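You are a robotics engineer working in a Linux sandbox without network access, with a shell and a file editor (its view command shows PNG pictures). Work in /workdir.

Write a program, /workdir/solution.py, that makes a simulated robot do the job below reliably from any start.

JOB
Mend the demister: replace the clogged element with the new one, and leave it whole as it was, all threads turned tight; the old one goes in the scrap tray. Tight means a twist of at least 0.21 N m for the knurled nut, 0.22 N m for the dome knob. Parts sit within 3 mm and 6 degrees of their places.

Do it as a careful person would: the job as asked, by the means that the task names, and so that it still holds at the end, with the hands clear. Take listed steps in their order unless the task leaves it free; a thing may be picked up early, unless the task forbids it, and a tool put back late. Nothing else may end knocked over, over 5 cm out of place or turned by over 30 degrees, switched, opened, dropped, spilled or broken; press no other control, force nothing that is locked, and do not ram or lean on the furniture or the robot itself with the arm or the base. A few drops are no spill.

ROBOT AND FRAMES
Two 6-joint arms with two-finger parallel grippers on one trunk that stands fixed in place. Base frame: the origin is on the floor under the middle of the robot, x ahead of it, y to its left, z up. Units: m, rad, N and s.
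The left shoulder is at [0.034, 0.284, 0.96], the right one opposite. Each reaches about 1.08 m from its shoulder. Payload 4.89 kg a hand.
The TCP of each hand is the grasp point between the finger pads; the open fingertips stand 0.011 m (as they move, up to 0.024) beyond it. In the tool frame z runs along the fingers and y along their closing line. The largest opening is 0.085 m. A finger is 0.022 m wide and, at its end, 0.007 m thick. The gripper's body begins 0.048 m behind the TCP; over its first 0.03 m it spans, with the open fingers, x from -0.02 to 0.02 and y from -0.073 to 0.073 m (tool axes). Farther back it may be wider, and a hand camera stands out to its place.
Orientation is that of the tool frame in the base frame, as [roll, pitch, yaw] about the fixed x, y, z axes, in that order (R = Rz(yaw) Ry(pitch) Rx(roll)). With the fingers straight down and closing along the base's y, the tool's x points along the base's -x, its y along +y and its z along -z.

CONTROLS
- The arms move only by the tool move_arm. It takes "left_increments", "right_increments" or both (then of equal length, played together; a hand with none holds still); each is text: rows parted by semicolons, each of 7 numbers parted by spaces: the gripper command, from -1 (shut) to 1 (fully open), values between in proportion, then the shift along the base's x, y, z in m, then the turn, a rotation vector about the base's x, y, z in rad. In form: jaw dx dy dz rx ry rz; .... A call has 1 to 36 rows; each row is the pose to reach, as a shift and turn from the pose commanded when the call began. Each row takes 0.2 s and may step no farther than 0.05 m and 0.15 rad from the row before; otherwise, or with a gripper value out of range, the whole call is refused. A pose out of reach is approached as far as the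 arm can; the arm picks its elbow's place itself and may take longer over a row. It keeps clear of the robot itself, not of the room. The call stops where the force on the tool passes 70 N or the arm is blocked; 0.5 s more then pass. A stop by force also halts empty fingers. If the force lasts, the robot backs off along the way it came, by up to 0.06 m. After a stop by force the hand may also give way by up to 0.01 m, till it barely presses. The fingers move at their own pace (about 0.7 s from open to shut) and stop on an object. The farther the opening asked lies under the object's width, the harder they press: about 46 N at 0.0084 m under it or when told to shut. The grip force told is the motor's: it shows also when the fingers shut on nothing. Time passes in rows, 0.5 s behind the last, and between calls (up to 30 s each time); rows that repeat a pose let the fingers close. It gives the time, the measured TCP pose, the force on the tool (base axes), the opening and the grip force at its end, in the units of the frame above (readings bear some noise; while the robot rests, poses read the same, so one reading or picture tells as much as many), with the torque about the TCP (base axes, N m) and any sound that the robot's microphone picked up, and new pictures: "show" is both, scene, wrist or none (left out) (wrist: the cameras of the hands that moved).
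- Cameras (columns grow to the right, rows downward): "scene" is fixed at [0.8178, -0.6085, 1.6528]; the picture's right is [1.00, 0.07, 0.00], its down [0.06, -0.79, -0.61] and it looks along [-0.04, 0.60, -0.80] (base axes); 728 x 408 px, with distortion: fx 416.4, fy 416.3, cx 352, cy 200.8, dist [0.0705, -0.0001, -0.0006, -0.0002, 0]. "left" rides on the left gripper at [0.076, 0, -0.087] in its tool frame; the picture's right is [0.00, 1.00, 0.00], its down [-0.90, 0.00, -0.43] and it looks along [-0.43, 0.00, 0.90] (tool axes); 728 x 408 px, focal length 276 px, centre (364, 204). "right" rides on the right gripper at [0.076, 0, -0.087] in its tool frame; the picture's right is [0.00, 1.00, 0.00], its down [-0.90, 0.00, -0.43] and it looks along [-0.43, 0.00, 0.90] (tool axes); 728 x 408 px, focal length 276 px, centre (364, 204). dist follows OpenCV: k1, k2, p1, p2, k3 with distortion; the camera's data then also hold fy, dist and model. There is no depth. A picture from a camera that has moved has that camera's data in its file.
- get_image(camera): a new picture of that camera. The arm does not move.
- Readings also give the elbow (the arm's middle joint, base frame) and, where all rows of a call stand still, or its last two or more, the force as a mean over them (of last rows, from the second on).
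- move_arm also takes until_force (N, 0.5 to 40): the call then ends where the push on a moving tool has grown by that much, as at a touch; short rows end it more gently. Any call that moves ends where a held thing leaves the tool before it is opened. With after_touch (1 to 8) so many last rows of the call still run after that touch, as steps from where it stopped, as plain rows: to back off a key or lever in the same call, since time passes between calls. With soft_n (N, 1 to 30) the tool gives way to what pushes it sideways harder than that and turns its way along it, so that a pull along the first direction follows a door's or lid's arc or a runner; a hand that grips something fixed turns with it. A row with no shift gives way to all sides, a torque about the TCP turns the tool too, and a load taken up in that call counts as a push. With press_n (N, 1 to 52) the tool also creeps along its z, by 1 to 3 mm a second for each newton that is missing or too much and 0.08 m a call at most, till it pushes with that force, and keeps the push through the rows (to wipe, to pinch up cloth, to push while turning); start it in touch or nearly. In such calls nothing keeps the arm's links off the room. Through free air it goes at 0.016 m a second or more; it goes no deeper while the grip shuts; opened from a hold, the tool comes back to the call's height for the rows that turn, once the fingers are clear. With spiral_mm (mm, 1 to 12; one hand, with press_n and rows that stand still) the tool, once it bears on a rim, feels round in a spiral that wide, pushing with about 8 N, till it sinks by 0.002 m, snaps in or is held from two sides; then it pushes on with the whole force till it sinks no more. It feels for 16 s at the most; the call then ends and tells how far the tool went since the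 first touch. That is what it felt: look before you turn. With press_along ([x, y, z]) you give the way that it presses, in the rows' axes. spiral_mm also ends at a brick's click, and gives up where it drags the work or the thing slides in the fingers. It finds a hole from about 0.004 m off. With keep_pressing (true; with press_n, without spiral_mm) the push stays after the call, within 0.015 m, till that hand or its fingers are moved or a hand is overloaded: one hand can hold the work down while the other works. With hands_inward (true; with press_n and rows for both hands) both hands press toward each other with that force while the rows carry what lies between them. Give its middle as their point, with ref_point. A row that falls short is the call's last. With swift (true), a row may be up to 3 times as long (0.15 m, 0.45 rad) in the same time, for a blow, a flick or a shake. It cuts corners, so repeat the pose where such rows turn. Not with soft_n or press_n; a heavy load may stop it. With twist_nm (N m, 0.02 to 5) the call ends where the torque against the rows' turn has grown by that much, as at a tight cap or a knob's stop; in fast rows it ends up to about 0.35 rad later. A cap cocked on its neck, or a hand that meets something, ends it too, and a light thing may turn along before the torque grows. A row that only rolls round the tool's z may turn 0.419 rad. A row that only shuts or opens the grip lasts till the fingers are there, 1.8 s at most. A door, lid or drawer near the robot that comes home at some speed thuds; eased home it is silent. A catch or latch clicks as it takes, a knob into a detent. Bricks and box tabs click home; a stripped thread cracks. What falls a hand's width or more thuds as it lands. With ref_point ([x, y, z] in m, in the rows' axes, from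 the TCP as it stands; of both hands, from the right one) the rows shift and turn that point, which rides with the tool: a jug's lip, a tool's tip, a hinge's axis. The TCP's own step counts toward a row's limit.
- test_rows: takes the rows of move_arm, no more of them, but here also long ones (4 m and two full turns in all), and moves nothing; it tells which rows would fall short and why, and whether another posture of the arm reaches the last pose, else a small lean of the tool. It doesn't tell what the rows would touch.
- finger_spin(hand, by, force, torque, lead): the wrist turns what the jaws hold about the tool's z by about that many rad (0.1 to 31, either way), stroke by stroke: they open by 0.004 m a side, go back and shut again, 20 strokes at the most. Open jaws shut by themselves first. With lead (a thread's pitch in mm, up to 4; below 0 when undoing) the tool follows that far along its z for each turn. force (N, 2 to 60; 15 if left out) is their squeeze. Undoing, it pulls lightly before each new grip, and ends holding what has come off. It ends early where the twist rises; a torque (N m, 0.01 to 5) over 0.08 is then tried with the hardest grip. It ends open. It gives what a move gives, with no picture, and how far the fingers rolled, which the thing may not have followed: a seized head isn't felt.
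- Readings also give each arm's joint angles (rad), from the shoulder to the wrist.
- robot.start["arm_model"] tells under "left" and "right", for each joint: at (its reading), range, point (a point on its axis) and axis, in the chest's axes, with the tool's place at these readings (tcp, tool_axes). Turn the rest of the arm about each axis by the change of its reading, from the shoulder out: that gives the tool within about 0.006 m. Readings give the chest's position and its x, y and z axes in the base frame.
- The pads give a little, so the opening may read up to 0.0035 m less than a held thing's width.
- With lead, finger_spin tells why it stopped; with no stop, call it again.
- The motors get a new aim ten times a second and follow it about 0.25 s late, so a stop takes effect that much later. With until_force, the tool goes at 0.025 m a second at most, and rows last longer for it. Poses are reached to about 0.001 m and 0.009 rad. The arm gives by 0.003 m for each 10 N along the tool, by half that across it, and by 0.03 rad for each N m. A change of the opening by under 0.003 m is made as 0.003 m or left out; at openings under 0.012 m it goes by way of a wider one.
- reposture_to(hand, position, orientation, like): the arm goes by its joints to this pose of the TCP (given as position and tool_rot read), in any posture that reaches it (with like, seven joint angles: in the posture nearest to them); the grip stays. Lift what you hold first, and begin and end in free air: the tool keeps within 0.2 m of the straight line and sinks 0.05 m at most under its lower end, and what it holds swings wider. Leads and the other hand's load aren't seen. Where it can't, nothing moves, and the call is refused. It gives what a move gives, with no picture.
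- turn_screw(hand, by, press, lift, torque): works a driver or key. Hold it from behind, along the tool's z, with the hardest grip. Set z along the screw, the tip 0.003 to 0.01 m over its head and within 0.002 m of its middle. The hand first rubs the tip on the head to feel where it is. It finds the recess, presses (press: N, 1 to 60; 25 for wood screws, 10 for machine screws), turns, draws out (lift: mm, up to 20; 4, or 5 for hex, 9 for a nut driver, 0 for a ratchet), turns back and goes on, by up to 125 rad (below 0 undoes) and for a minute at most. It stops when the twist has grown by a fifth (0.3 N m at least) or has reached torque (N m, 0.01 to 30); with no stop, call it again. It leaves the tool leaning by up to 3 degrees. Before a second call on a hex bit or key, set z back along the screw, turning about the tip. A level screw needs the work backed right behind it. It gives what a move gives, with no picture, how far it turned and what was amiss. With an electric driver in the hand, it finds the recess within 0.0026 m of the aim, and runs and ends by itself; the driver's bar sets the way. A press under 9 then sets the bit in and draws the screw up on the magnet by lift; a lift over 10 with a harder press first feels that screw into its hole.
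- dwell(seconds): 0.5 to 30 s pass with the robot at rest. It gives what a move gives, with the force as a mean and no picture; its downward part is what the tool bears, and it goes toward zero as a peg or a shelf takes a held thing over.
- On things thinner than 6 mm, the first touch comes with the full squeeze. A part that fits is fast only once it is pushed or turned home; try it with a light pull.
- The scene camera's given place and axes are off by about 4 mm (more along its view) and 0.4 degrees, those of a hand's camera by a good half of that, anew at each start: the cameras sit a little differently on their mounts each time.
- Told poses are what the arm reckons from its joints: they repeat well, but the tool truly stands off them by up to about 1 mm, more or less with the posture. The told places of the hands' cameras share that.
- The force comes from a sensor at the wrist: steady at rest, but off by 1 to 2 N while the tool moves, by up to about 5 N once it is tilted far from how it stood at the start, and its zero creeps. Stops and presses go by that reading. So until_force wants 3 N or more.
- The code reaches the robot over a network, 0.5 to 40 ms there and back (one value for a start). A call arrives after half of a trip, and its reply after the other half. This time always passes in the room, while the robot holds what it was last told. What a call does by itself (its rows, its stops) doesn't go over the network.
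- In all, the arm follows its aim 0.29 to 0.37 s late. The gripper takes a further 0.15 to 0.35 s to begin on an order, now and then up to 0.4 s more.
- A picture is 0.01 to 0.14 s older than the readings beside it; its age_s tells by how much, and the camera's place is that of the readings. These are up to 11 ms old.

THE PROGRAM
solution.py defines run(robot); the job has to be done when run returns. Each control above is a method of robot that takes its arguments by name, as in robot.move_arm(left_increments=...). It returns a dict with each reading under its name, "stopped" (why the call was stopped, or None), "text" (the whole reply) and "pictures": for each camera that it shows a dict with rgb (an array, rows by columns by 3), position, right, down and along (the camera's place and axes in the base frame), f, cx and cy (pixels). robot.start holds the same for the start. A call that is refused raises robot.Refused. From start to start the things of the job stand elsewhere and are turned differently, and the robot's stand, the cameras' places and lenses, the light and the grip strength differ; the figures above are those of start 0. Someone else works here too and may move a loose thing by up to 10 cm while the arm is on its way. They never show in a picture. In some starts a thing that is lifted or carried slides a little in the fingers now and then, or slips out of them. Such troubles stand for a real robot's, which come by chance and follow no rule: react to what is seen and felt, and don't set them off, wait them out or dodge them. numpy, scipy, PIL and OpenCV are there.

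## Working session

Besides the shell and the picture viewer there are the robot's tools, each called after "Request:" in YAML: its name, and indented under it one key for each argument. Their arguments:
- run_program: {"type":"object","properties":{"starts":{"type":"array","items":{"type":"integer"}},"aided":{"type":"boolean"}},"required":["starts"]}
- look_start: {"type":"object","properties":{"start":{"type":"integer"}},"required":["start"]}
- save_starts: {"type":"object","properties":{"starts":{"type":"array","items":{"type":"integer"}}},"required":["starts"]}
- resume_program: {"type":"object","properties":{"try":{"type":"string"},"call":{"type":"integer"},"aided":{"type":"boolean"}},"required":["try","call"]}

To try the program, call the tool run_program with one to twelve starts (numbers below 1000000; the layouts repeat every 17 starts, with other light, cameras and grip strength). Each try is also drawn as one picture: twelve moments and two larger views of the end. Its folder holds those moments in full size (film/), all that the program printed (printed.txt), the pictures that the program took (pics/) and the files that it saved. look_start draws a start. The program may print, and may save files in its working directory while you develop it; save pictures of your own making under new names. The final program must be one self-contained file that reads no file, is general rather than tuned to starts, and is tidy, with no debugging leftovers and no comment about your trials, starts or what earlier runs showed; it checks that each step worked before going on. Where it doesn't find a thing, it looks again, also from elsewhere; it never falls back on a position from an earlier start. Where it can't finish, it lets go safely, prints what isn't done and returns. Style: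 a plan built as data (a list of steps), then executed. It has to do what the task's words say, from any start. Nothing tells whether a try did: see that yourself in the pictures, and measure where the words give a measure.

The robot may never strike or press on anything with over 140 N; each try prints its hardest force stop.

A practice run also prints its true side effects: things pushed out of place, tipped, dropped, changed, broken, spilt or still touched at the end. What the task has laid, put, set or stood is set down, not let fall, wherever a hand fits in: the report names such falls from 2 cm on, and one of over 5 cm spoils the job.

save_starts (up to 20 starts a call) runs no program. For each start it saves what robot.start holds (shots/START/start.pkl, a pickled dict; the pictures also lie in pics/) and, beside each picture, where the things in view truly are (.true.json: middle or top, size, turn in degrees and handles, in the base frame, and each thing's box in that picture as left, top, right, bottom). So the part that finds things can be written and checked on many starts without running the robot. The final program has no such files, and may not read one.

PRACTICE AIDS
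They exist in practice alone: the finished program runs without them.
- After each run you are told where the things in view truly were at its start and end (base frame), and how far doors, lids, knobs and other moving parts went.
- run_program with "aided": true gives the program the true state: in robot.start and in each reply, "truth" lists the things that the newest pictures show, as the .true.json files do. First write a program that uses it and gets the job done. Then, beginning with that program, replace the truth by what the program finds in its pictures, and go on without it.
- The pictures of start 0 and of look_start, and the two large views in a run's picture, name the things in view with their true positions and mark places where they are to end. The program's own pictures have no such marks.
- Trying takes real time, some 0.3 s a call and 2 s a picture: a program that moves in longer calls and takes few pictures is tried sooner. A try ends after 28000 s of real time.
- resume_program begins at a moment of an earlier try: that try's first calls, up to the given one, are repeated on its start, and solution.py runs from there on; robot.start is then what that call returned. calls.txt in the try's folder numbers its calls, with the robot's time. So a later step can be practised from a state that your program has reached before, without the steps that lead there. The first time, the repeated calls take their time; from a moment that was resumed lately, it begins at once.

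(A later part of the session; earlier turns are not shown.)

```bash
cd /workdir && cat src/a_head.py src/b_parts.py src/c_vision.py
```

```text
"""Mend the demister: strip it, swap its element, and build it up again.

The right hand does the work; the left one is drawn back out of its way.
All lengths are in m, angles in rad, forces in N, in the robot's base frame.
"""
from dataclasses import dataclass, replace
from functools import cached_property
from itertools import chain

import cv2
import numpy as np
from scipy import ndimage
from scipy.spatial.transform import Rotation

UP = np.array([0.0, 0.0, 1.0])


class Trouble(Exception):
    """A step could not be done."""


class Dropped(Trouble):
    """The part has left the fingers."""


def unit(v):
    return v / np.linalg.norm(v, axis=-1, keepdims=True)


def turn(rotvec):
    return Rotation.from_rotvec(rotvec).as_matrix()


def rotvec_of(matrix):
    return Rotation.from_matrix(matrix).as_rotvec()


def heading(angle):
    return np.array([np.cos(angle), np.sin(angle), 0.0])


def wrapped(angle):
    return (angle + np.pi) % (2 * np.pi) - np.pi


def flat(v):
    return np.asarray(v, float) * [1.0, 1.0, 0.0]


def apart(a, b):
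    """The level distance between points."""
    return np.linalg.norm(flat(a - b), axis=-1)


def at_height(point, z):
    return np.array([point[0], point[1], z])


def across(axis):
    """Two unit vectors at right angles to an axis and to each other."""
    first = unit(np.cross(axis, [0.0, 1.0, 0.0] if abs(axis[1]) < 0.9 else [1.0, 0.0, 0.0]))
    return first, np.cross(axis, first)




# ---------------------------------------------------------------- the parts

@dataclass(frozen=True)
class Shape:
    """A turned part. Pairs are (radius, height over its foot)."""
    paint: str
    profile: tuple      # the outer line, from the foot up
    rings: tuple        # circles that show as edges
    bore: float = 0.0   # the radius of the hole through it

    @property
    def height(self):
        return self.profile[-1][1]

    @property
    def radius(self):
        return max(r for r, _ in self.profile)

    def radius_at(self, z):
        r, h = np.array(self.profile).T
        return np.interp(z, h + 1e-9 * np.arange(len(h)), r, left=-1.0, right=-1.0)

    def under(self, other):
        """This shape with another one standing on it."""
        def lifted(pairs):
            return tuple((r, h + self.height) for r, h in pairs)
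        return Shape(self.paint, self.profile + lifted(other.profile), self.rings + lifted(other.rings))


DOME = Shape("red",
             ((0.042, 0.0), (0.042, 0.069), (0.039, 0.0768), (0.020, 0.0823), (0.020, 0.098), (0.019, 0.100)),
             ((0.0421, 0.039), (0.0421, 0.0528), (0.039, 0.0768), (0.021, 0.082), (0.0193, 0.0995), (0.004, 0.100)))
KNOB = Shape("dark",
             ((0.010, 0.0), (0.010, 0.005), (0.0178, 0.005), (0.0178, 0.016), (0.015, 0.0203)),
             ((0.0178, 0.005), (0.0178, 0.016), (0.0151, 0.0203)))
NUT = Shape("yellow",
            ((0.0085, 0.0), (0.0085, 0.004), (0.0141, 0.004), (0.0141, 0.0146)),
            ((0.0142, 0.0039), (0.0141, 0.0146), (0.0044, 0.0144)), bore=0.0046)
PLATE = Shape("pale",
              ((0.0246, 0.0), (0.0246, 0.003), (0.0116, 0.003), (0.0116, 0.0136)),
              ((0.0246, 0.0), (0.0248, 0.003), (0.0117, 0.0035), (0.0116, 0.0136), (0.0045, 0.0137)), bore=0.0047)
ELEMENT = Shape("dark",
                ((0.0257, 0.0), (0.0257, 0.0437)),
                ((0.0257, 0.0003), (0.0257, 0.0437), (0.0141, 0.0445), (0.0123, 0.0404), (0.0123, 0.0025)), bore=0.013)
CLOSED = DOME.under(KNOB)

TRAY_HALF, TRAY_RIM, TRAY_FLOOR = 0.065, 0.030, 0.004
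CUP_FLOOR = 0.028       # over the bench
STUD_TOP = 0.112        # over the cup's floor
# ---------------------------------------------------------------- pictures

def tip_reach(width):
    """How far the fingertips stand beyond the TCP at this opening."""
    return np.sqrt(0.0571 ** 2 - (0.0376 - (0.085 - width) / 2) ** 2) - 0.032


class View:
    """A picture with its camera. The mount is the camera's true shift and turn off its told place."""

    def __init__(self, picture, mount=None, hand=None):
        self.picture = picture
        self.rgb = cv2.GaussianBlur(picture["rgb"].astype(np.float32), (0, 0), 0.6)
        self.size = self.rgb.shape[:2]
        self.hand = hand
        u, _, vt = np.linalg.svd(np.column_stack([picture[k] for k in ("right", "down", "along")]))
        self.told = np.array(picture["position"], float), u @ vt
        self.set_mount(np.zeros(6) if mount is None else mount)

    def set_mount(self, mount):
        self.mount = mount
        self.position, self.axes = self.placed(mount)
        self.blocked = self.gripper_mask()

    def placed(self, mount):
        position, axes = self.told
        return position + axes @ mount[:3], axes @ turn(mount[3:])

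    def project(self, points, mount=None):
        position, axes = (self.position, self.axes) if mount is None else self.placed(mount)
        p, lens = (points - position) @ axes, self.picture
        depth = np.maximum(p[..., 2], 1e-3)
        x, y = np.clip(p[..., 0] / depth, -9, 9), np.clip(p[..., 1] / depth, -9, 9)
        if lens.get("dist") is not None:
            k1, k2, p1, p2, k3 = lens["dist"]
            r2 = x * x + y * y
            gain = 1 + r2 * (k1 + r2 * (k2 + r2 * k3))
            x, y = (x * gain + 2 * p1 * x * y + p2 * (r2 + 2 * x * x),
                    y * gain + 2 * p2 * x * y + p1 * (r2 + 2 * y * y))
        return np.stack([lens["cx"] - 0.5 + lens["f"] * x,
                         lens["cy"] - 0.5 + lens.get("fy", lens["f"]) * y], -1)

    def gripper_mask(self):
        """The pixels that the camera's own gripper covers."""
        mask = np.zeros(self.size, np.uint8)
        if self.hand is not None:
            tcp, axes, width = self.hand
            half, tip = width / 2, tip_reach(width)
            # Each solid is a list of slices: half its depth in x, then y and z, in tool axes.
            finger = [[(0.012, half - 0.0003, tip + 0.001), (0.012, half + 0.009, tip + 0.001),
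                       (0.012, half - 0.0003, tip - 0.039), (0.012, half + 0.009, tip - 0.039)],
                      [(0.008, half + 0.004, tip - 0.012), (0.008, half + 0.017, tip - 0.015),
                       (0.015, half + 0.004, tip - 0.04), (0.015, half + 0.03, tip - 0.036)],
                      [(0.02, half - 0.001, tip - 0.04), (0.02, half + 0.032, tip - 0.038),
                       (0.02, 0.006, -0.075), (0.02, half + 0.048, -0.08)]]
            palm = [(0.022, -0.02, -0.046), (0.022, 0.02, -0.046), (0.04, -0.035, -0.08), (0.04, 0.035, -0.08)]
            for solid in [palm] + finger + [[(x, -y, z) for x, y, z in part] for part in finger]:
                corners = np.array([(s * x, y, z) for x, y, z in solid for s in (-1, 1)])
                pixels = np.round(self.project(tcp + corners @ axes.T)).astype(np.int32)
                cv2.fillConvexPoly(mask, cv2.convexHull(pixels), 1)
        return mask > 0

    def shows(self, pixels, margin=2):
        """Which of these pixels lie in the picture and clear of the gripper."""
        u, v = np.round(pixels[..., 0]).astype(int), np.round(pixels[..., 1]).astype(int)
        rows, columns = self.size
        inside = (u >= margin) & (u < columns - margin) & (v >= margin) & (v < rows - margin)
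        return inside & ~self.blocked[np.clip(v, 0, rows - 1), np.clip(u, 0, columns - 1)]

    def read(self, pixels, image=None):
        """The values of the picture, or of an image made from it, at these pixels."""
        image = self.rgb if image is None else image
        where = pixels.reshape(-1, 2).astype(np.float32)
        padded = np.resize(where, (-(-len(where) // 1000), 1000, 2))
        values = cv2.remap(image, padded, None, cv2.INTER_LINEAR, borderMode=cv2.BORDER_REPLICATE)
        return values.reshape((-1,) + image.shape[2:])[:len(where)].reshape(pixels.shape[:-1] + image.shape[2:])

    def cover(self, points):
        """Leave out the pixels that a solid with these corners covers."""
        mask = np.zeros(self.size, np.uint8)
        cv2.fillConvexPoly(mask, cv2.convexHull(np.round(self.project(points)).astype(np.int32)), 1)
        self.blocked = self.blocked | (mask > 0)

    def painted(self, paint):
        """An image that is 1 where the picture has this kind of colour."""
        r, g, b = np.moveaxis(self.rgb + 4.0, -1, 0)
        light = (r + g + b) / np.median((r + g + b)[~self.blocked])
        yellow = (r > 0.9 * g) & (g > np.where(r < 1.5 * g, 1.4, 1.7) * b)
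        red = (r > 1.45 * g) & (r > 1.45 * b) & ~yellow
        return {"red": red, "yellow": yellow, "dark": (light < 0.8) & ~red,
                "pale": (light > 0.6) & ~red & ~yellow}[paint].astype(np.float32)

    def share(self, points, image):
        """The mean of an image over each set of points; what doesn't show counts little."""
        pixels = self.project(points)
        seen = self.shows(pixels)
        return (self.read(pixels, image) * seen).sum(-1) / np.maximum(seen.sum(-1), 0.6 * seen.shape[-1])

    @cached_property
    def grain(self):
        """The structure tensor (xx, xy, yy), scaled so that a clear edge has a trace near 1."""
        dx, dy = (cv2.Sobel(self.rgb, -1, *order) / 8 for order in ((1, 0), (0, 1)))
        tensor = cv2.GaussianBlur(np.stack([(dx * dx).sum(-1), (dx * dy).sum(-1), (dy * dy).sum(-1)], -1), (0, 0), 0.8)
        return tensor / (tensor[..., :1] + tensor[..., 2:] + 4.0 ** 2)


def circles(pairs, foot, axis, count):
    """Points on circles about an axis, given as (radius, height) pairs."""
    e1, e2 = across(axis)
    a = np.linspace(0, 2 * np.pi, count, endpoint=False)[:, None]
    return np.vstack([foot + z * axis + r * (np.cos(a) * e1 + np.sin(a) * e2) for r, z in pairs])


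def hidden(shape, foot, axis, points, eye):
    """Which points a part hides from the eye."""
    steps = np.geomspace(0.001, 0.15, 36)[:, None, None]
    along = points + steps * unit(eye - points) - foot
    z = along @ axis
    off = np.linalg.norm(along - z[..., None] * axis, axis=-1)
    return ((off < shape.radius_at(z) - 1e-4) & (off > shape.bore + 1e-4)).any(0)


def outline(shape, foot, axis, view):
    """Points on the edges that a part turns to a camera, their pixels, and the edges' normals there."""
    pixel = np.linalg.norm(foot + axis * shape.height - view.position) / view.picture["f"]
    points = [circles([(r, z)], foot, axis, int(np.clip(2.5 * r / pixel, 24, 120))) for r, z in shape.rings]
    tangents = [unit(np.cross(axis, ring - foot)) for ring in points]
    eye = view.position - foot
    eye = eye - (eye @ axis) * axis
    for (r, low), (r_top, high) in zip(shape.profile, shape.profile[1:]):
        if r == r_top and high - low > 0.008 and np.linalg.norm(eye) > 1.3 * r:
            a = np.arccos(r / np.linalg.norm(eye))
            z = np.linspace(low + 0.002, high - 0.002, int((high - low) / 0.003))[:, None]
            for side in (-a, a):
                points.append(foot + z * axis + r * turn(side * axis) @ unit(eye))
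                tangents.append(np.tile(axis, (len(z), 1)))
    points, tangents = np.vstack(points), np.vstack(tangents)
    pixels = view.project(points)
    run = unit(view.project(points + 1e-4 * tangents) - pixels + 1e-12)
    seen = ~hidden(shape, foot, axis, points, view.position)
    return points[seen], pixels[seen], run[seen] @ [[0.0, 1.0], [-1.0, 0.0]]


def nearest_edges(view, pixels, normals, reach):
    """For each pixel: how far along its normal the best edge lies, and that edge's contrast."""
    offsets = np.arange(-reach - 1.0, reach + 1.01, 0.5)
    line = pixels[:, None] + offsets[:, None] * normals[:, None]
    run = (normals @ [[0.0, -1.0], [1.0, 0.0]])[:, None]
    colour = sum(view.read(line + k * run) for k in (-1.2, 0.0, 1.2)) / 3
    slope = np.linalg.norm(colour[:, 2:] - colour[:, :-2], axis=-1)
    left, middle, right = slope[:, :-2], slope[:, 1:-1], slope[:, 2:]
    offsets = offsets[2:-2]
    merit = np.sqrt(middle) * np.exp(-0.5 * (offsets / (0.8 * reach)) ** 2)
    merit *= (middle >= left) & (middle >= right) & view.shows(line[:, 2:-2])
    best = np.arange(len(pixels)), merit.argmax(1)
    bend = np.minimum(left[best] - 2 * middle[best] + right[best], -1e-6)
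    return offsets[best[1]] + 0.25 * (left[best] - right[best]) / bend, middle[best] * (merit[best] > 0)


@dataclass
class Fit:
    foot: np.ndarray
    axis: np.ndarray
    mount: np.ndarray
    support: float      # the share of the outline that lies on an edge of the picture


def fit(shape, views, foot, axis=UP, shifts=(), turns=(), mount_spread=None, reaches=(4, 3, 2, 1.5, 1.5)):
    """Lay a part's outline on the edges of some views.

    The part may move along `shifts` and turn about its middle by `turns`; their lengths tell how
    much is to be expected. With `mount_spread` the camera's mount is fitted too.
    """
    rows = [np.r_[s, np.zeros(9)] for s in shifts] + [np.r_[np.zeros(3), t, np.zeros(6)] for t in turns]
    if mount_spread is not None:
        rows += [np.r_[np.zeros(6), m] for m in np.diag(mount_spread)]
    freedom, amount = np.array(rows), np.zeros(len(rows))
    foot0, axis0, mount0 = np.array(foot, float), np.array(axis, float), views[0].mount
    middle = foot0 + axis0 * shape.height * 0.8

    def moved(points, amount):
        x = amount @ freedom
        return middle + x[:3] + (points - middle) @ turn(x[3:6]).T

    def misses(found, amount):
        mount = None if mount_spread is None else mount0 + (amount @ freedom)[6:]
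        return np.concatenate([((view.project(moved(points, amount), mount) - edge) * normals).sum(1)
                               for view, points, edge, normals in found])

    support = 0.0
    for reach in reaches:
        found, contrasts = [], []
        for view in views:
            edges = outline(shape, foot, axis, view)
            points, pixels, normals = (values[view.shows(edges[1], 6)] for values in edges)
            if len(points) >= 20:
                offset, contrast = nearest_edges(view, pixels, normals, reach)
                x = amount @ freedom
                at_rest = middle + (points - middle - x[:3]) @ turn(x[3:6])
                found.append((view, at_rest, pixels + offset[:, None] * normals, normals))
                contrasts.append(contrast)
        if not found:
            return Fit(np.array(foot, float), axis, mount0, 0.0)
        contrast = np.concatenate(contrasts)
        for _ in range(3):
            miss = misses(found, amount)
            slope = np.column_stack([(misses(found, amount + 1e-3 * e) - miss) / 1e-3 for e in np.eye(len(amount))])
            weight = contrast ** 2 / (contrast ** 2 + 8.0 ** 2) / (1 + (miss / (0.3 * reach)) ** 2)
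            amount = amount - np.linalg.solve(slope.T @ (slope * weight[:, None]) + np.eye(len(amount)),
                                              slope.T @ (weight * miss) + amount)
        x = amount @ freedom
        foot, axis = moved(foot0, amount), turn(x[3:6]) @ axis0
        support = float(np.mean((np.abs(misses(found, amount)) < 0.9) & (contrast > 4.0)))
        if mount_spread is not None:
            for view in views:
                view.set_mount(mount0 + x[6:])
    return Fit(foot, axis, views[0].mount, support)
```

```bash
cd /workdir && cat src/d_find.py src/e_arm.py
```

```text
def grid_about(point, span, step):
    """Places on a level square about a point."""
    ticks = np.arange(-span, span + step / 2, step)
    return point + np.stack(np.meshgrid(ticks, ticks, [0.0], indexing="ij"), -1).reshape(-1, 3)


def best_place(shape, view, feet, axis=UP):
    """Of many places, the one where a part's colour and outline suit a view best, and how well (0 to 1)."""
    inside = [(0.75 * shape.radius_at(z), z) for z in shape.height * np.array([0.15, 0.45, 0.7, 0.97])]
    colour = view.share(feet[:, None] + circles(inside, np.zeros(3), axis, 8), view.painted(shape.paint))
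    feet = feet[colour > 0.45]
    if not len(feet):
        return None, 0.0
    merit = np.zeros(len(feet))
    tiles = np.unique(np.round(feet[:, :2] / 0.05), axis=0, return_inverse=True)[1].ravel()
    for tile in range(tiles.max() + 1):
        mine = tiles == tile
        middle = feet[mine].mean(0)
        points, _, normals = outline(shape, middle, axis, view)
        pixels = view.project(feet[mine, None] + points - middle)
        seen = view.shows(pixels)
        xx, xy, yy = np.moveaxis(view.read(pixels, view.grain), -1, 0)
        nx, ny = normals.T
        along = np.maximum((xx - yy) * (nx * nx - ny * ny) + 4 * xy * nx * ny, 0.0)
        merit[mine] = (along * seen).sum(1) / np.maximum(seen.sum(1), 0.7 * len(points))
    return feet[merit.argmax()], float(merit.max())


def find_tray(views, near, span):
    """The middle of the yellow tray on the bench, its turn, and how well that suits the views (0 to 1)."""
    ticks = np.linspace(-1, 1, 7)
    border = np.array([p for t in ticks[1:-1] for p in ((t, -1, 0), (t, 1, 0), (-1, t, 0), (1, t, 0))])
    inner = np.vstack([border * (TRAY_HALF - 0.004), border[::3] * 0.03]) + TRAY_RIM * UP
    outer = border * (TRAY_HALF + 0.006)
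    yellow = [cv2.GaussianBlur(view.painted("yellow"), (0, 0), 1.5) for view in views]

    def colour(points):
        """Whether any view shows yellow at these points, and whether any shows them at all."""
        pixels = [view.project(points) for view in views]
        seen = [view.shows(p) for view, p in zip(views, pixels)]
        return np.max([v.read(p, y) * s for v, p, y, s in zip(views, pixels, yellow, seen)], 0), np.any(seen, 0)

    places = grid_about(near, span, 0.004)
    places = places[colour(places[:, None] + inner)[0].mean(1) > 0.25]
    best = near, 0.0, 0.0
    for yaw in np.arange(0, np.pi / 2, np.pi / 24) if len(places) else ():
        value, seen = colour(places[:, None] + inner @ turn(yaw * UP).T)
        merit = value.sum(1) / np.maximum(seen.sum(1), 0.5 * len(inner))
        around = places[:, None] + outer @ turn(yaw * UP).T
        spill = [np.minimum(*(v.read(p, y) * v.shows(p) for p in (v.project(around), v.project(around + TRAY_RIM * UP))))
                 for v, y in zip(views, yellow)]
        merit -= np.max(spill, 0).mean(1)
        if merit.max() > best[2]:
            best = places[merit > merit.max() - 0.01].mean(0), yaw, float(merit.max())
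    return best


class Bench:
    """A map of the bench's top about the demister: where it is bare, and where tall things stand."""
    SPAN, STEP = 0.40, 0.005

    def __init__(self, middle):
        self.middle = middle
        count = int(round(2 * self.SPAN / self.STEP)) + 1
        self.cells = grid_about(middle, self.SPAN, self.STEP).reshape(count, count, 3)
        self.bare = np.zeros((count, count), bool)
        self.tall_gap = np.ones((count, count))
        self.tone = None

    def lookup(self, image, points):
        index = np.round((points[..., :2] - self.middle[:2] + self.SPAN) / self.STEP).astype(int)
        index = np.clip(index, 0, len(image) - 1)
        return image[index[..., 0], index[..., 1]]

    def distance_to(self, mask):
        return ndimage.distance_transform_edt(~mask) * self.STEP if mask.any() else np.ones(mask.shape)

    def tones(self, view):
        """Which cells show in a view, and their blueness, greenness and light, in units of the bench's spread."""
        pixels = view.project(self.cells)
        r, g, b = np.moveaxis(np.log(view.read(pixels, cv2.GaussianBlur(view.rgb, (0, 0), 1.5)) + 4.0), -1, 0)
        return view.shows(pixels, 4), np.stack([(b - r) / 0.06, (2 * g - r - b) / 0.09, (r + g + b) / 1.5], -1)

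    def bare_in(self, view):
        """Which cells show in a view, and which of them have the bench's colour."""
        seen, tones = self.tones(view)
        return seen, seen & (np.abs(tones - self.tone).max(-1) < 1.0)

    def chart(self, views, known):
        """Draw the map; the first view is from high up. `known` marks the cells under things kept track of."""
        seen, tones = self.tones(views[0])
        self.tone = np.median(tones[seen & ~known & (apart(self.cells, self.middle) < 0.15)], 0)
        self.tone = np.median(tones[self.bare_in(views[0])[1]], 0)
        bare = np.any([self.bare_in(view)[1] for view in views], 0)
        labels, _ = ndimage.label(ndimage.binary_opening(bare | known, iterations=2))
        self.bare = labels == self.lookup(labels, self.middle)
        hull = cv2.convexHull(np.argwhere(self.bare)[:, ::-1].astype(np.int32))
        top = cv2.fillConvexPoly(np.zeros(bare.shape, np.uint8), hull, 1) > 0
        self.tall_gap = self.distance_to(ndimage.binary_opening(top & ~self.bare, iterations=4))


# ---------------------------------------------------------------- the arm

@dataclass(frozen=True)
class Pose:
    """A hand's pose with the closing line level. It leans about that line: below 0, its camera goes up."""
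    point: np.ndarray
    yaw: float
    lean: float = 0.0

    @property
    def axes(self):
        return turn(self.yaw * UP) @ turn([0.0, -self.lean, 0.0]) @ np.diag([-1.0, 1.0, -1.0])

    def raised(self, by):
        return replace(self, point=self.point + by * UP)

    def at_least(self, z):
        return self.raised(max(z - self.point[2], 0.0))

    def balls(self, width):
        """Middles and radii of balls that cover the hand at this opening."""
        half, tip = width / 2, tip_reach(width)
        finger = [(0, half + 0.003, tip - 0.01, 0.011), (0, half + 0.008, tip - 0.03, 0.015),
                  (0, half + 0.018, -0.04, 0.02), (0, 0.05, -0.065, 0.023)]
        body = [(0, 0, -0.078, 0.032), (0, 0, -0.11, 0.042), (0, 0, -0.15, 0.045), (0, 0, -0.19, 0.048),
                (0, 0, -0.24, 0.065), (0.076, 0, -0.1, 0.03)]
        balls = np.array(body + finger + [(x, -y, z, r) for x, y, z, r in finger])
        return self.point + balls[:, :3] @ self.axes.T, balls[:, 3]


class Arm:
    """One arm: its readings, its reach, and its moves. It keeps count of the pose last commanded."""
    OPEN = 0.085
    ROLL_END = 2.9

    def __init__(self, robot, side):
        self.robot, self.side, self.reading = robot, side, robot.start
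        self.opening, self.held_width = self.OPEN, None
        self.aim_point, self.aim_axes = self.point, self.axes
        model = robot.start["arm_model"][side]
        points, axes = np.array(model["point"]), np.array(model["axis"])
        self.shoulder = robot.start["chest position"] + points[0]
        self.length = np.linalg.norm(np.cross(np.diff(points[2:5], axis=0), axes[1]), axis=1).sum()
        self.offset = (points[5] - points[0]) @ axes[1]
        self.wrist = abs((points[6] - points[5]) @ axes[5])
        self.hand = (model["tcp"] - points[5]) @ axes[6]

    def read(self, name):
        return np.array(self.reading[f"{self.side}_{name}"], float)

    @property
    def point(self):
        return self.read("position")

    @property
    def axes(self):
        return Rotation.from_euler("xyz", self.read("tool_rot")).as_matrix()

    @property
    def width(self):
        return float(self.read("gripper_width"))

    @property
    def roll_angle(self):
        return self.read("joint angles")[6]

    @property
    def pose(self):
        """The commanded pose."""
        _, y, z = self.aim_axes.T
        yaw = np.arctan2(-y[0], y[1])
        return Pose(self.aim_point, yaw, np.arctan2(z @ heading(yaw), -z[2]))

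    def posture(self, pose):
        """For a pose: the bearing of the arm's plane, the reach to spare, and the last joint's angle."""
        x, _, z = pose.axes.T
        wrist = pose.point - self.hand * z - self.shoulder
        bearing = np.arctan2(wrist[1], wrist[0]) - np.arcsin(self.offset / np.hypot(wrist[0], wrist[1]))
        bend = unit(np.cross(z, heading(bearing + np.pi / 2)))
        forearm = wrist - self.wrist * bend
        spare = self.length - np.hypot(forearm @ heading(bearing), forearm[2])
        return bearing, spare, np.arctan2(np.cross(x, bend) @ z, -bend @ x)

    def upright(self, point, roll=0.0):
        """The pose with the fingers straight down and the last joint at this angle."""
        return Pose(point, self.posture(Pose(point, 0.0))[0] - roll)

    def reaches(self, *poses):
        return all(spare > 0.012 and abs(roll) < self.ROLL_END + 0.05 for _, spare, roll in map(self.posture, poses))

    def way(self, start, goal, step=0.04):
        """The poses of the rows from start to goal, turning the way that the last joint allows."""
        bearings = [self.posture(pose)[0] for pose in (start, goal)]
        swing = wrapped(goal.yaw - bearings[1]) - wrapped(start.yaw - bearings[0]) + bearings[1] - bearings[0]
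        shift, tip = goal.point - start.point, goal.lean - start.lean
        count = int(max(np.linalg.norm(shift) / step, np.hypot(swing, tip) / 0.125)) + 1
        return [Pose(start.point + s * shift, start.yaw + s * swing, start.lean + s * tip)
                for s in np.arange(1, count + 1) / count]

    def play(self, rows, **options):
        """Run rows of (shift, turn). Tells why they were stopped, if they were."""
        jaw = np.clip(2 * self.opening / self.OPEN - 1, -1, 1)
        text = "; ".join(" ".join(f"{v:.5f}" for v in (jaw, *shift, *spin)) for shift, spin in rows)
        self.reading = self.robot.move_arm(**{self.side + "_increments": text}, **options)
        stopped, short = self.reading["stopped"], "out of reach" in self.reading["text"]
        shift, spin = rows[-1]
        if stopped and "on the row's line" in self.reading["text"]:
            along = unit(shift)
            self.aim_point = self.aim_point + ((self.point - self.aim_point) @ along) * along
        elif stopped or short:
            self.aim_point, self.aim_axes = self.point, self.axes
        else:
            self.aim_point, self.aim_axes = self.aim_point + shift, turn(spin) @ self.aim_axes
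        if self.held_width and self.width < self.held_width - 0.008:
            self.held_width = None
            raise Dropped("it slipped out of the fingers")
        if short:
            raise Trouble("a pose was out of reach")
        return stopped

    def follow(self, poses, **options):
        for first in range(0, len(poses), 22):
            rows = [(pose.point - self.aim_point, rotvec_of(pose.axes @ self.aim_axes.T))
                    for pose in poses[first:first + 22]]
            if self.play(rows, **options):
                return True
        return False

    def move(self, *goals, step=0.04):
        """Go through free air by way of these poses."""
        poses = [self.pose]
        for goal in goals:
            poses += self.way(poses[-1], goal, step)
        if self.follow(poses[1:] + poses[-1:]):
            raise Trouble("the hand was stopped on its way")
        if np.linalg.norm(self.point - self.aim_point) > 0.0012:
            self.aim_point = self.point

    def feel(self, goal, force=4.0):
        """Go slowly toward a pose, till a touch. Tells whether there was one."""
        return self.follow(self.way(self.pose, goal, 0.006), until_force=force)

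    def spiral(self, width_mm):
        """Feel round for the hole under the held part, and push it down."""
        self.play([(np.zeros(3), np.zeros(3))] * 2, press_n=8, spiral_mm=width_mm, press_along=[0, 0, -1])

    def roll(self, to, pitch=0.0, rate=0.4, pull=0.0, **options):
        """Roll the tool till the last joint is at this angle, following a thread; then draw it back by `pull`."""
        angle, z = to - self.roll_angle, self.aim_axes[:, 2]
        count = int(abs(angle) / rate) + 1
        rows = [(z * pitch * a / (2 * np.pi), z * a) for a in angle * np.arange(1, count + 1) / count]
        last = rows[-1][0] - pull * z, rows[-1][1]
        return self.play(rows + [last] * (2 if pull else 0), **options)

    def open(self, width=OPEN):
        self.opening, self.held_width = width, None
        self.play([(np.zeros(3), np.zeros(3))])

    def shut(self, width):
        """Shut the fingers. Tells whether they hold something of this width."""
        self.open(0.0)
        self.held_width = width if abs(self.width - width + 0.001) < 0.004 else None
        return self.held_width is not None

    def spin(self, by, torque, pitch):
        """Screw on in the wrist's own short strokes, and end open. Tells whether the torque was reached."""
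        self.reading = self.robot.finger_spin(hand=self.side, by=by, torque=torque, lead=1000 * pitch)
        self.aim_point, self.aim_axes, self.held_width = self.point, self.axes, None
        self.opening = self.width
        return "torque asked for" in (self.reading["stopped"] or "")
```

```bash
cd /workdir && cat src/f_job.py
```

```text
# ---------------------------------------------------------------- the job

@dataclass
class Part:
    """A loose part: how it is handled, and where it is."""
    name: str
    shape: Shape
    seat: float                 # its foot over the cup's floor, when in place
    grip: float                 # the TCP over its foot
    width: float                # what the fingers close on
    lean: float = 0.0
    pitch: float = 0.0
    place: str = "demister"     # or "bench", "tray", "hand", "lost"
    foot: np.ndarray = None
    axis: np.ndarray = None

    @property
    def opening(self):
        return self.width + 0.016


BENCH_GUESS = 0.74
THREAD_TURNS = 6.2


class Job:
    def __init__(self, robot):
        self.robot = robot
        self.arm = Arm(robot, "right")
        self.mount = np.zeros(6)
        self.parts = {part.name: part for part in (
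            Part("dome knob", KNOB, 0.100, 0.0275, 0.036, pitch=0.001),
            Part("dome", DOME, 0.0, 0.106, 0.040),
            Part("knurled nut", NUT, 0.058, 0.0275, 0.029, pitch=0.00125),
            Part("clamp plate", PLATE, 0.044, 0.0295, 0.024),
            Part("clogged element", ELEMENT, 0.0, 0.037, 0.052, lean=-0.6),
            Part("new element", ELEMENT, 0.0, 0.037, 0.052, lean=-0.6, place="lost"))}
        self.cup = self.bench = self.tray = self.tray_yaw = None
        self.views = []
        self.hold = None            # the held part's foot and axis in the tool's frame

    # ------------------------------------------------------------ looking

    def look(self, camera="right"):
        picture = self.robot.get_image(camera=camera)["pictures"][camera]
        if camera == "scene":
            return View(picture)
        return View(picture, self.mount, (self.arm.point, self.arm.axes, self.arm.width))

    def clear_left_arm(self):
        left = Arm(self.robot, "left")
        home = left.shoulder + 0.37 * unit(flat(left.point - left.shoulder)) + 0.24 * UP
        left.move(replace(left.pose, point=home))

    def vantage(self, point, roll=0.0):
        """A high pose from which the hand's camera overlooks a place."""
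        outward = flat(point - self.arm.shoulder)
        distance = np.clip(np.linalg.norm(outward) - 0.08, 0.5, 0.78)
        return self.arm.upright(at_height(self.arm.shoulder + distance * unit(outward), BENCH_GUESS + 0.36), roll)

    def find_demister(self):
        """Spot the dome from afar, and make sure of it from above."""
        def views():
            yield self.look("scene")
            yield self.look()
            for bearing in (0.4, 0.0, 0.8, -0.4):
                self.arm.move(self.vantage(self.arm.shoulder + 0.7 * heading(bearing)))
                yield self.look()

        reach = grid_about(at_height(self.arm.shoulder + 0.65 * heading(0.4), BENCH_GUESS + CUP_FLOOR), 0.45, 0.004)
        for view in views():
            foot, merit = best_place(CLOSED, view, reach)
            if merit > 0.5:
                self.arm.move(self.vantage(foot))
                self.views = [self.look()]
                foot, merit = best_place(CLOSED, self.views[0], grid_about(foot, 0.08, 0.002))
                if merit > 0.6:
                    self.cup = fit(CLOSED, self.views, foot, shifts=np.diag([0.01, 0.01, 0.004])).foot
                    return
        raise Trouble("the demister was not found")

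    def measure_demister(self):
        """Look at the demister from all sides; that gives its axis and the camera's true mount."""
        for _ in range(2):
            over, views = self.cup + (CLOSED.height + 0.042) * UP, []
            back = over - 0.04 * unit(flat(over - self.arm.shoulder))
            for point, roll, lean in ((back, 0.0, 0.6), (over, 0.0, 0.0), (over, -2.1, 0.0), (over, 2.1, 0.0),
                                      (back, 2.6, -0.6)):
                self.arm.move(replace(self.arm.upright(point, roll), lean=lean))
                views.append(self.look())
            found = fit(CLOSED, views, self.cup, shifts=np.eye(3) * 0.01, mount_spread=[0.003] * 3 + [0.005] * 3,
                        reaches=(10, 8, 6, 4, 3, 2, 2, 1.5, 1.5))
            self.cup, self.mount = found.foot, found.mount
            if found.support > 0.65:
                break
        else:
            raise Trouble("the demister could not be measured")
        self.views[0].set_mount(self.mount)
        self.views += views
        self.bench = Bench(self.cup - CUP_FLOOR * UP)
        for part in self.parts.values():
            part.foot, part.axis = self.cup + part.seat * UP, UP

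    def survey_bench(self):
        """Find the new element and the tray, and chart the room about them."""
        element = self.parts["new element"]
        element.foot = self.bench.middle
        self.seek(element, 0.36, self.views)
        self.tray = self.bench.middle
        self.seek_tray(0.36, self.views[:1] + self.views[-1:])
        self.bench.chart(self.views, self.gap_to_things(self.bench.cells) < 0.012)

    def other_views(self, point):
        """Views of a place: from where the hand is, then from several poses above it."""
        yield self.look()
        for roll in (0.0, 1.4, -1.4, 2.6):
            self.travel(self.vantage(point, roll))
            yield self.look()

    def seek(self, part, span=0.16, views=()):
        """Search the bench about a part's last place."""
        part.place = "lost"
        near = at_height(part.foot, self.bench.middle[2])
        feet = grid_about(near, span, 0.002)
        feet = feet[self.gap_to_things(feet, tray=False) > part.shape.radius - 0.02]
        for view in chain(views, self.other_views(near)):
            foot, merit = best_place(part.shape, view, feet)
            if merit > 0.62:
                part.foot, part.axis, part.place = foot, UP, "bench"
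                return
        raise Trouble(f"the {part.name} was not found")

    def seek_on_stud(self, part):
        """See whether a part that got away over the demister has slid down the stud."""
        if apart(part.foot, self.cup) > 0.03:
            return False
        last, part.foot, part.axis = part.foot, self.cup + (part.seat + THREAD_TURNS * part.pitch) * UP, UP
        self.travel(self.arm.pose.at_least(self.transit(part)))
        if self.sight(part, self.look(), 0.004):
            part.place = "demister"
            return True
        part.foot = last
        return False

    def seek_tray(self, span, views):
        more = self.other_views(self.tray)
        while True:
            middle, yaw, merit = find_tray(views, self.tray, span)
            if merit > 0.7:
                self.tray, self.tray_yaw = middle, yaw
                return
            views = [*views[-1:], next(more, None)]
            if views[-1] is None:
                raise Trouble("the scrap tray was not found")

    def sight(self, part, view, span=0.012):
        """Measure a part that rests about where it is thought to. Tells whether it is there."""
        foot, merit = best_place(part.shape, view, grid_about(part.foot, span, 0.001), part.axis)
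        if merit < 0.45:
            return False
        found = fit(part.shape, [view], foot, part.axis, shifts=np.eye(3)[:2] * 0.003)
        if found.support > 0.55:
            part.foot = found.foot
        return found.support > 0.55

    def check_hold(self, part):
        """Measure how the held part sits in the fingers."""
        view, tcp, axes = self.look(), self.arm.point, self.arm.axes
        x, y, z = axes.T
        foot, axis = tcp + axes @ self.hold[0], axes @ self.hold[1]

        def refined(foot, axis, spread=0.05):
            return fit(part.shape, [view], foot, axis, shifts=(0.002 * x, 0.0005 * y, 0.002 * z), turns=(spread * y,))

        def better(old, new):
            return new if new.support > old.support + 0.08 else old

        found = better(refined(foot, axis, 0.002), refined(foot, axis))
        if found.support < 0.7:
            slides = np.array([a * x + b * z for a in np.arange(-0.012, 0.0121, 0.001)
                               for b in np.arange(-0.012, 0.0201, 0.002)])
            middle = foot + 0.8 * part.shape.height * axis
            for tipped in (turn(tilt * y) @ axis for tilt in np.arange(-0.6, 0.61, 0.15)):
                guess, merit = best_place(part.shape, view, middle - 0.8 * part.shape.height * tipped + slides, tipped)
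                if merit > 0.3:
                    found = better(found, refined(guess, tipped))
        if found.support > 0.45:
            self.hold = (found.foot - tcp) @ axes, found.axis @ axes
        view.cover(circles(part.shape.profile, found.foot, found.axis, 16))
        return view

    # ------------------------------------------------------------ room to work

    def posts(self, tray=True, but=None):
        """Upright cylinders (x, y, radius, top) that cover the known things."""
        posts = [(*self.cup[:2], r, self.cup[2] + top) for r, top in ((0.075, -0.015), (0.05, 0.009), (0.004, STUD_TOP))]
        for part in self.parts.values():
            if part.place not in ("hand", "lost") and part is not but:
                posts += [(*(part.foot + z * part.axis)[:2], r, (part.foot + z * part.axis)[2])
                          for r, z in part.shape.profile]
        if tray and self.tray_yaw is not None:
            ticks = np.linspace(-1, 1, 11)
            rim = np.array([p for t in ticks for p in ((t, -1, 0), (t, 1, 0), (-1, t, 0), (1, t, 0))])
            rim = self.tray + (TRAY_HALF - 0.003) * rim @ turn(self.tray_yaw * UP).T
            posts += [(x, y, 0.005, z + TRAY_RIM) for x, y, z in rim]
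        return np.array(posts)

    def gap_to_things(self, points, tray=True):
        """The level distance from points to the nearest known thing."""
        gap = np.min([np.hypot(points[..., 0] - x, points[..., 1] - y) - r for x, y, r, _ in self.posts(False)], 0)
        if tray and self.tray_yaw is not None:
            outside = np.abs(flat(points - self.tray) @ turn(self.tray_yaw * UP)) - TRAY_HALF
            gap = np.minimum(gap, np.linalg.norm(np.maximum(outside, 0.0), axis=-1))
        return gap

    def crowding(self, pose, part):
        """How much the open hand at this pose comes nearer to other things than it should."""
        middles, radii = pose.balls(part.opening)
        posts = self.posts(but=part)
        beside = np.linalg.norm(middles[:, None, :2] - posts[:, :2], axis=-1) - posts[:, 2]
        above = middles[:, None, 2] - posts[:, 3]
        gap = np.hypot(np.maximum(beside, 0), np.maximum(above, 0)) + np.minimum(np.maximum(beside, above), 0)
        to_tall = self.bench.lookup(self.bench.tall_gap, middles) + 0.25 * (middles[:, 2] - self.bench.middle[2])
        return np.sum(np.maximum(0.03 + radii - np.minimum(gap.min(1), to_tall), 0.0) ** 2)

    def roomiest(self, poses, part):
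        """Of poses that differ in yaw, the one with room for the hand, the wrist toward the robot, little turning."""
        poses = [pose for pose in poses if self.arm.reaches(pose, pose.at_least(self.transit(part)))]
        if not poses:
            raise Trouble(f"the {part.name} is out of reach")

        def cost(pose):
            outward = -pose.axes[:, 2] @ unit(flat(pose.point - self.arm.shoulder))
            return (self.crowding(pose, part) + 6e-4 * outward
                    + 1e-5 * abs(self.arm.posture(pose)[2] - self.arm.roll_angle))
        return min(poses, key=cost)

    def parking_spot(self, part):
        """A bare spot near the demister, well inside the bench's edges and clear of everything."""
        cells = self.bench.cells
        room = np.minimum(self.bench.distance_to(~self.bench.bare) - 0.015, self.gap_to_things(cells))
        room = np.minimum(room - part.shape.radius, 0.045 + 0.2 * part.shape.height)
        stretch = apart(cells, self.arm.shoulder)
        merit = room - 0.05 * apart(cells, self.cup) - 0.3 * np.maximum(stretch - 0.76, 0.0)
        merit[(room < 0.012) | (stretch > 0.86)] = -np.inf
        if merit.max() == -np.inf:
            raise Trouble(f"there is no room for the {part.name}")
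        return cells[np.unravel_index(merit.argmax(), merit.shape)]

    # ------------------------------------------------------------ moving

    def transit(self, part=None):
        """The TCP's height at which the hand, with a part in it, passes over the demister."""
        return self.cup[2] + max(CLOSED.height + 0.04, STUD_TOP + 0.02 + (part.grip if part else 0.0))

    def travel(self, goal, part=None):
        """Up, across and down to a pose. Where the turn is out of reach on the way, turn nearer the robot."""
        arm, height = self.arm, self.transit(part)
        if apart(goal.point, arm.aim_point) < 0.012 and len(arm.way(arm.pose, goal, 1.0)) == 1:
            return arm.move(goal)
        start, over = arm.pose.at_least(height), goal.at_least(height)
        route = [start, over]
        if not arm.reaches(*arm.way(start, over)):
            near = at_height(self.vantage(self.cup).point, height + 0.03)
            route[1:1] = [arm.upright(near, np.clip(arm.posture(pose)[2], -2.7, 2.7)) for pose in route]
        arm.move(*route, goal)

    def holding(self, part, foot, yaw):
        """The pose that has the held part upright with its foot at this point."""
        offset, axis = self.hold
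        lean = np.arctan2(-axis[0], -axis[2])
        pose = Pose(foot, yaw, part.lean if abs(lean - part.lean) < 0.025 else lean)
        middle = offset + 0.5 * part.shape.height * axis
        return replace(pose, point=foot + 0.5 * part.shape.height * UP - pose.axes @ middle)

    def foot_height(self):
        return (self.arm.point + self.arm.axes @ self.hold[0])[2]

    def grasp(self, part):
        """Shut the fingers on a part. Tells whether they have it."""
        if not self.arm.shut(part.width):
            self.arm.open(part.opening)
            return False
        self.hold = (part.foot - self.arm.point) @ self.arm.axes * [1, 0, 1], part.axis @ self.arm.axes
        part.place = "hand"
        return True

    def release(self, part, place, foot):
        """Let go, draw the hand up, and see whether the part is where it was put."""
        self.arm.open(part.opening)
        part.place, part.foot, part.axis = place, foot, UP
        self.arm.move(self.arm.pose.raised(0.05))
        return self.sight(part, self.look())

    # ------------------------------------------------------------ taking

    def reach_for(self, part):
        """Bring the open fingers about a part, looking on the way. Tells whether they got there."""
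        arm = self.arm
        if part.pitch and part.place == "demister":
            pose = arm.upright(part.foot, np.pi / 2 - arm.ROLL_END)
        else:
            pose = self.roomiest([Pose(part.foot + part.grip * UP, yaw, part.lean) for yaw in YAWS], part)
        arm.opening = part.opening
        for height in (0.05, 0.0):
            pose = replace(pose, point=part.foot + (part.grip + height) * UP)
            if height:
                self.travel(pose)
            elif arm.feel(pose, 5.0):
                arm.move(arm.pose.raised(0.05))
                return False
            if not self.sight(part, self.look()):
                arm.move(arm.pose.at_least(part.foot[2] + part.grip + 0.05))
                self.seek(part)
                return False
            if part.place == "demister":
                part.foot = at_height(self.cup, part.foot[2]) if part.pitch else part.foot
        if apart(part.foot, arm.point) > 0.0008:
            arm.move(replace(pose, point=part.foot + part.grip * UP))
        return True

    def take(self, part):
        """Pick a part up from where it is, and lift it to where it can be carried."""
        arm = self.arm
        if part.place == "lost" and not self.seek_on_stud(part):
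            self.seek(part)
        on_stud = part.place == "demister"
        for _ in range(4):
            if self.reach_for(part) and self.grasp(part):
                break
        else:
            raise Trouble(f"the {part.name} could not be gripped")
        if on_stud and part.pitch:
            self.unscrew(part)
        top = arm.pose.at_least(self.transit(part))
        if not on_stud:
            arm.move(top, step=0.025)
        elif arm.feel(top, 15.0):
            raise Trouble(f"the {part.name} is stuck on the stud")
        self.check_hold(part)
        lack = self.cup[2] + STUD_TOP + 0.012 - self.foot_height()
        if lack > 0:
            arm.move(arm.pose.raised(lack))

    def centre_on_grip(self):
        """A grip on a part that is on its thread draws the hand onto the stud's axis; note where that is."""
        line = unit(flat(self.arm.axes[:, 1]))
        self.cup = self.cup + np.clip((self.arm.point - self.cup) @ line, -0.002, 0.002) * line

    def regrip(self, part, roll):
        """Take a new grip on a part that is on its thread, with the last joint at this angle."""
        arm = self.arm
        part.place, part.foot, part.axis = "demister", at_height(self.cup, part.foot[2]), UP
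        arm.open(part.width + 0.010)
        arm.move(arm.upright(part.foot + part.grip * UP, arm.roll_angle))
        arm.roll(roll)
        if not self.grasp(part):
            raise Trouble(f"the grip on the {part.name} was lost")
        self.centre_on_grip()

    def stroke(self, part, to, **options):
        """Turn a part along its thread, and keep count of its height. Tells whether the twist stopped it."""
        angle = self.arm.roll_angle
        stopped = self.arm.roll(to, part.pitch, **options)
        part.foot = part.foot - part.pitch * (self.arm.roll_angle - angle) / (2 * np.pi) * UP
        return stopped

    def unscrew(self, part):
        """Undo a part stroke by stroke, till it follows a light pull."""
        arm = self.arm
        self.centre_on_grip()
        for stroke in range(11):
            gap = arm.point[2] - part.foot[2]
            self.stroke(part, -arm.ROLL_END, rate=0.4 if stroke else 0.1, pull=0.0025)
            if arm.point[2] - part.foot[2] > gap + 0.0015:
                return
            self.regrip(part, arm.ROLL_END)
        raise Trouble(f"the {part.name} does not come off")

    # ------------------------------------------------------------ putting

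    def carry(self, part, foot):
        """Bring the held part over a place. Gives the yaw to lower it with, and a view from there."""
        pose = self.roomiest([self.holding(part, foot, yaw) for yaw in YAWS], part)
        self.travel(pose.at_least(self.arm.aim_point[2]), part)
        return pose.yaw, self.check_hold(part)

    def set_down(self, part, place, foot, yaw):
        arm = self.arm
        arm.move(self.holding(part, foot + 0.025 * UP, yaw), step=0.025)
        self.check_hold(part)
        if not arm.feel(self.holding(part, foot - 0.012 * UP, yaw)) or self.foot_height() > foot[2] + 0.006:
            arm.move(arm.pose.at_least(self.transit(part)))
            return False
        if not self.release(part, place, foot):
            raise Dropped("it does not stand where it was put")
        return True

    def park(self, part):
        for _ in range(4):
            spot = self.parking_spot(part)
            if self.set_down(part, "bench", spot, self.carry(part, spot)[0]):
                return
            self.bench.bare &= apart(self.bench.cells, spot) > part.shape.radius
        raise Trouble(f"the {part.name} could not be set down")

    def scrap(self, part):
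        for _ in range(4):
            spot = self.tray
            yaw, view = self.carry(part, spot + TRAY_FLOOR * UP)
            self.seek_tray(0.14, [self.look("scene"), view])
            if apart(spot, self.tray) < 0.012 and self.set_down(part, "tray", self.tray + TRAY_FLOOR * UP, yaw):
                return
        raise Trouble(f"the {part.name} could not be set in the tray")

    def lower_on_stud(self, part):
        """Slip the held part over the stud, down to its seat or to the start of its thread."""
        arm = self.arm
        rest = self.cup + (part.seat + THREAD_TURNS * part.pitch) * UP
        over = self.cup + (STUD_TOP + 0.01) * UP
        if part.pitch:
            yaw = arm.upright(over, -arm.ROLL_END).yaw
            self.travel(self.holding(part, over + 0.01 * UP, yaw), part)
        else:
            yaw = self.carry(part, rest)[0]
        for width_mm in (4, 6, 8):
            arm.move(self.holding(part, over, yaw))
            self.check_hold(part)
            arm.move(self.holding(part, over, yaw))
            for _ in range(2):
                arm.feel(replace(arm.pose, point=arm.aim_point - (self.foot_height() - rest[2] + 0.008) * UP))
                if self.foot_height() > rest[2] + 0.003:
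                    arm.spiral(width_mm)
                if self.foot_height() < rest[2] + 0.003:
                    return
            arm.feel(arm.pose.raised(over[2] - self.foot_height()), 15.0)
        raise Trouble(f"the {part.name} does not go down the stud")

    def start_thread(self, part):
        """Turn the part under a light push till it resists a light pull."""
        arm = self.arm
        for _ in range(3):
            arm.roll(arm.ROLL_END, rate=0.3, press_n=5, twist_nm=0.15)
            before = arm.point[2]
            arm.play([(0.004 * UP, np.zeros(3))] * 3)
            if arm.point[2] - before < 0.0012:
                return
            arm.roll(-arm.ROLL_END)
            arm.feel(arm.pose.raised(-0.008))
        raise Trouble(f"the thread of the {part.name} does not catch")

    def run_down(self, part):
        """Screw a started part down in long strokes, till it is near its seat."""
        part.foot = self.cup + (part.seat + (THREAD_TURNS - self.arm.ROLL_END / np.pi) * part.pitch) * UP
        while part.foot[2] > self.cup[2] + part.seat + 1.2 * part.pitch:
            self.regrip(part, -self.arm.ROLL_END)
            if self.stroke(part, self.arm.ROLL_END, twist_nm=0.12):
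                break
        self.regrip(part, -1.0)

    def tighten(self, part):
        """Turn a part onto its seat and tight. The pads may slip short of the highest torque; the lowest will do."""
        if not any(self.arm.spin(10.0, 0.12, part.pitch) for _ in range(2)):
            raise Trouble(f"the {part.name} does not come to its seat")
        if not any(self.arm.spin(1.2, torque, part.pitch) for torque in (0.36, 0.33, 0.30, 0.27)):
            raise Trouble(f"the {part.name} does not tighten")

    def mount_part(self, part):
        self.lower_on_stud(part)
        if part.pitch:
            self.start_thread(part)
            self.run_down(part)
            self.tighten(part)
        if not self.release(part, "demister", self.cup + part.seat * UP) or apart(part.foot, self.cup) > 0.003:
            raise Dropped("it does not sit in its place")

    # ------------------------------------------------------------ the steps

    def transfer(self, name, put):
        """Take a part and put it somewhere; fetch it again if it gets away."""
        part = self.parts[name]
        for _ in range(5):
            try:
                self.take(part)
                return put(self, part)
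            except Dropped as trouble:
                print(f"The {name}: {trouble}; looking for it.")
                part.place, part.foot = "lost", self.arm.point
                self.arm.open(part.opening)
        raise Trouble(f"the {name} keeps getting away")

    def stand_clear(self):
        self.travel(self.vantage(self.cup))

    def give_up(self):
        self.arm.open()


YAWS = np.linspace(-np.pi, np.pi, 48, endpoint=False)

PLAN = [
    ("draw the left arm back", Job.clear_left_arm),
    ("find the demister", Job.find_demister),
    ("measure the demister", Job.measure_demister),
    ("find the new element and the tray", Job.survey_bench),
    ("unscrew the dome knob", Job.transfer, "dome knob", Job.park),
    ("lift the dome off", Job.transfer, "dome", Job.park),
    ("unscrew the knurled nut", Job.transfer, "knurled nut", Job.park),
    ("lift the clamp plate off", Job.transfer, "clamp plate", Job.park),
    ("put the clogged element in the scrap tray", Job.transfer, "clogged element", Job.scrap),
    ("fit the new element", Job.transfer, "new element", Job.mount_part),
    ("fit the clamp plate", Job.transfer, "clamp plate", Job.mount_part),
    ("screw the knurled nut tight", Job.transfer, "knurled nut", Job.mount_part),
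    ("fit the dome", Job.transfer, "dome", Job.mount_part),
    ("screw the dome knob tight", Job.transfer, "dome knob", Job.mount_part),
    ("stand clear", Job.stand_clear),
]


def run(robot):
    job = Job(robot)
    for number, (title, action, *arguments) in enumerate(PLAN):
        try:
            action(job, *arguments)
        except (Trouble, robot.Refused) as trouble:
            job.give_up()
            print(f"Stopped: {trouble}. Not done: " + "; ".join(step[0] for step in PLAN[number:]) + ".")
            return
        print(f"Done: {title}.")
```

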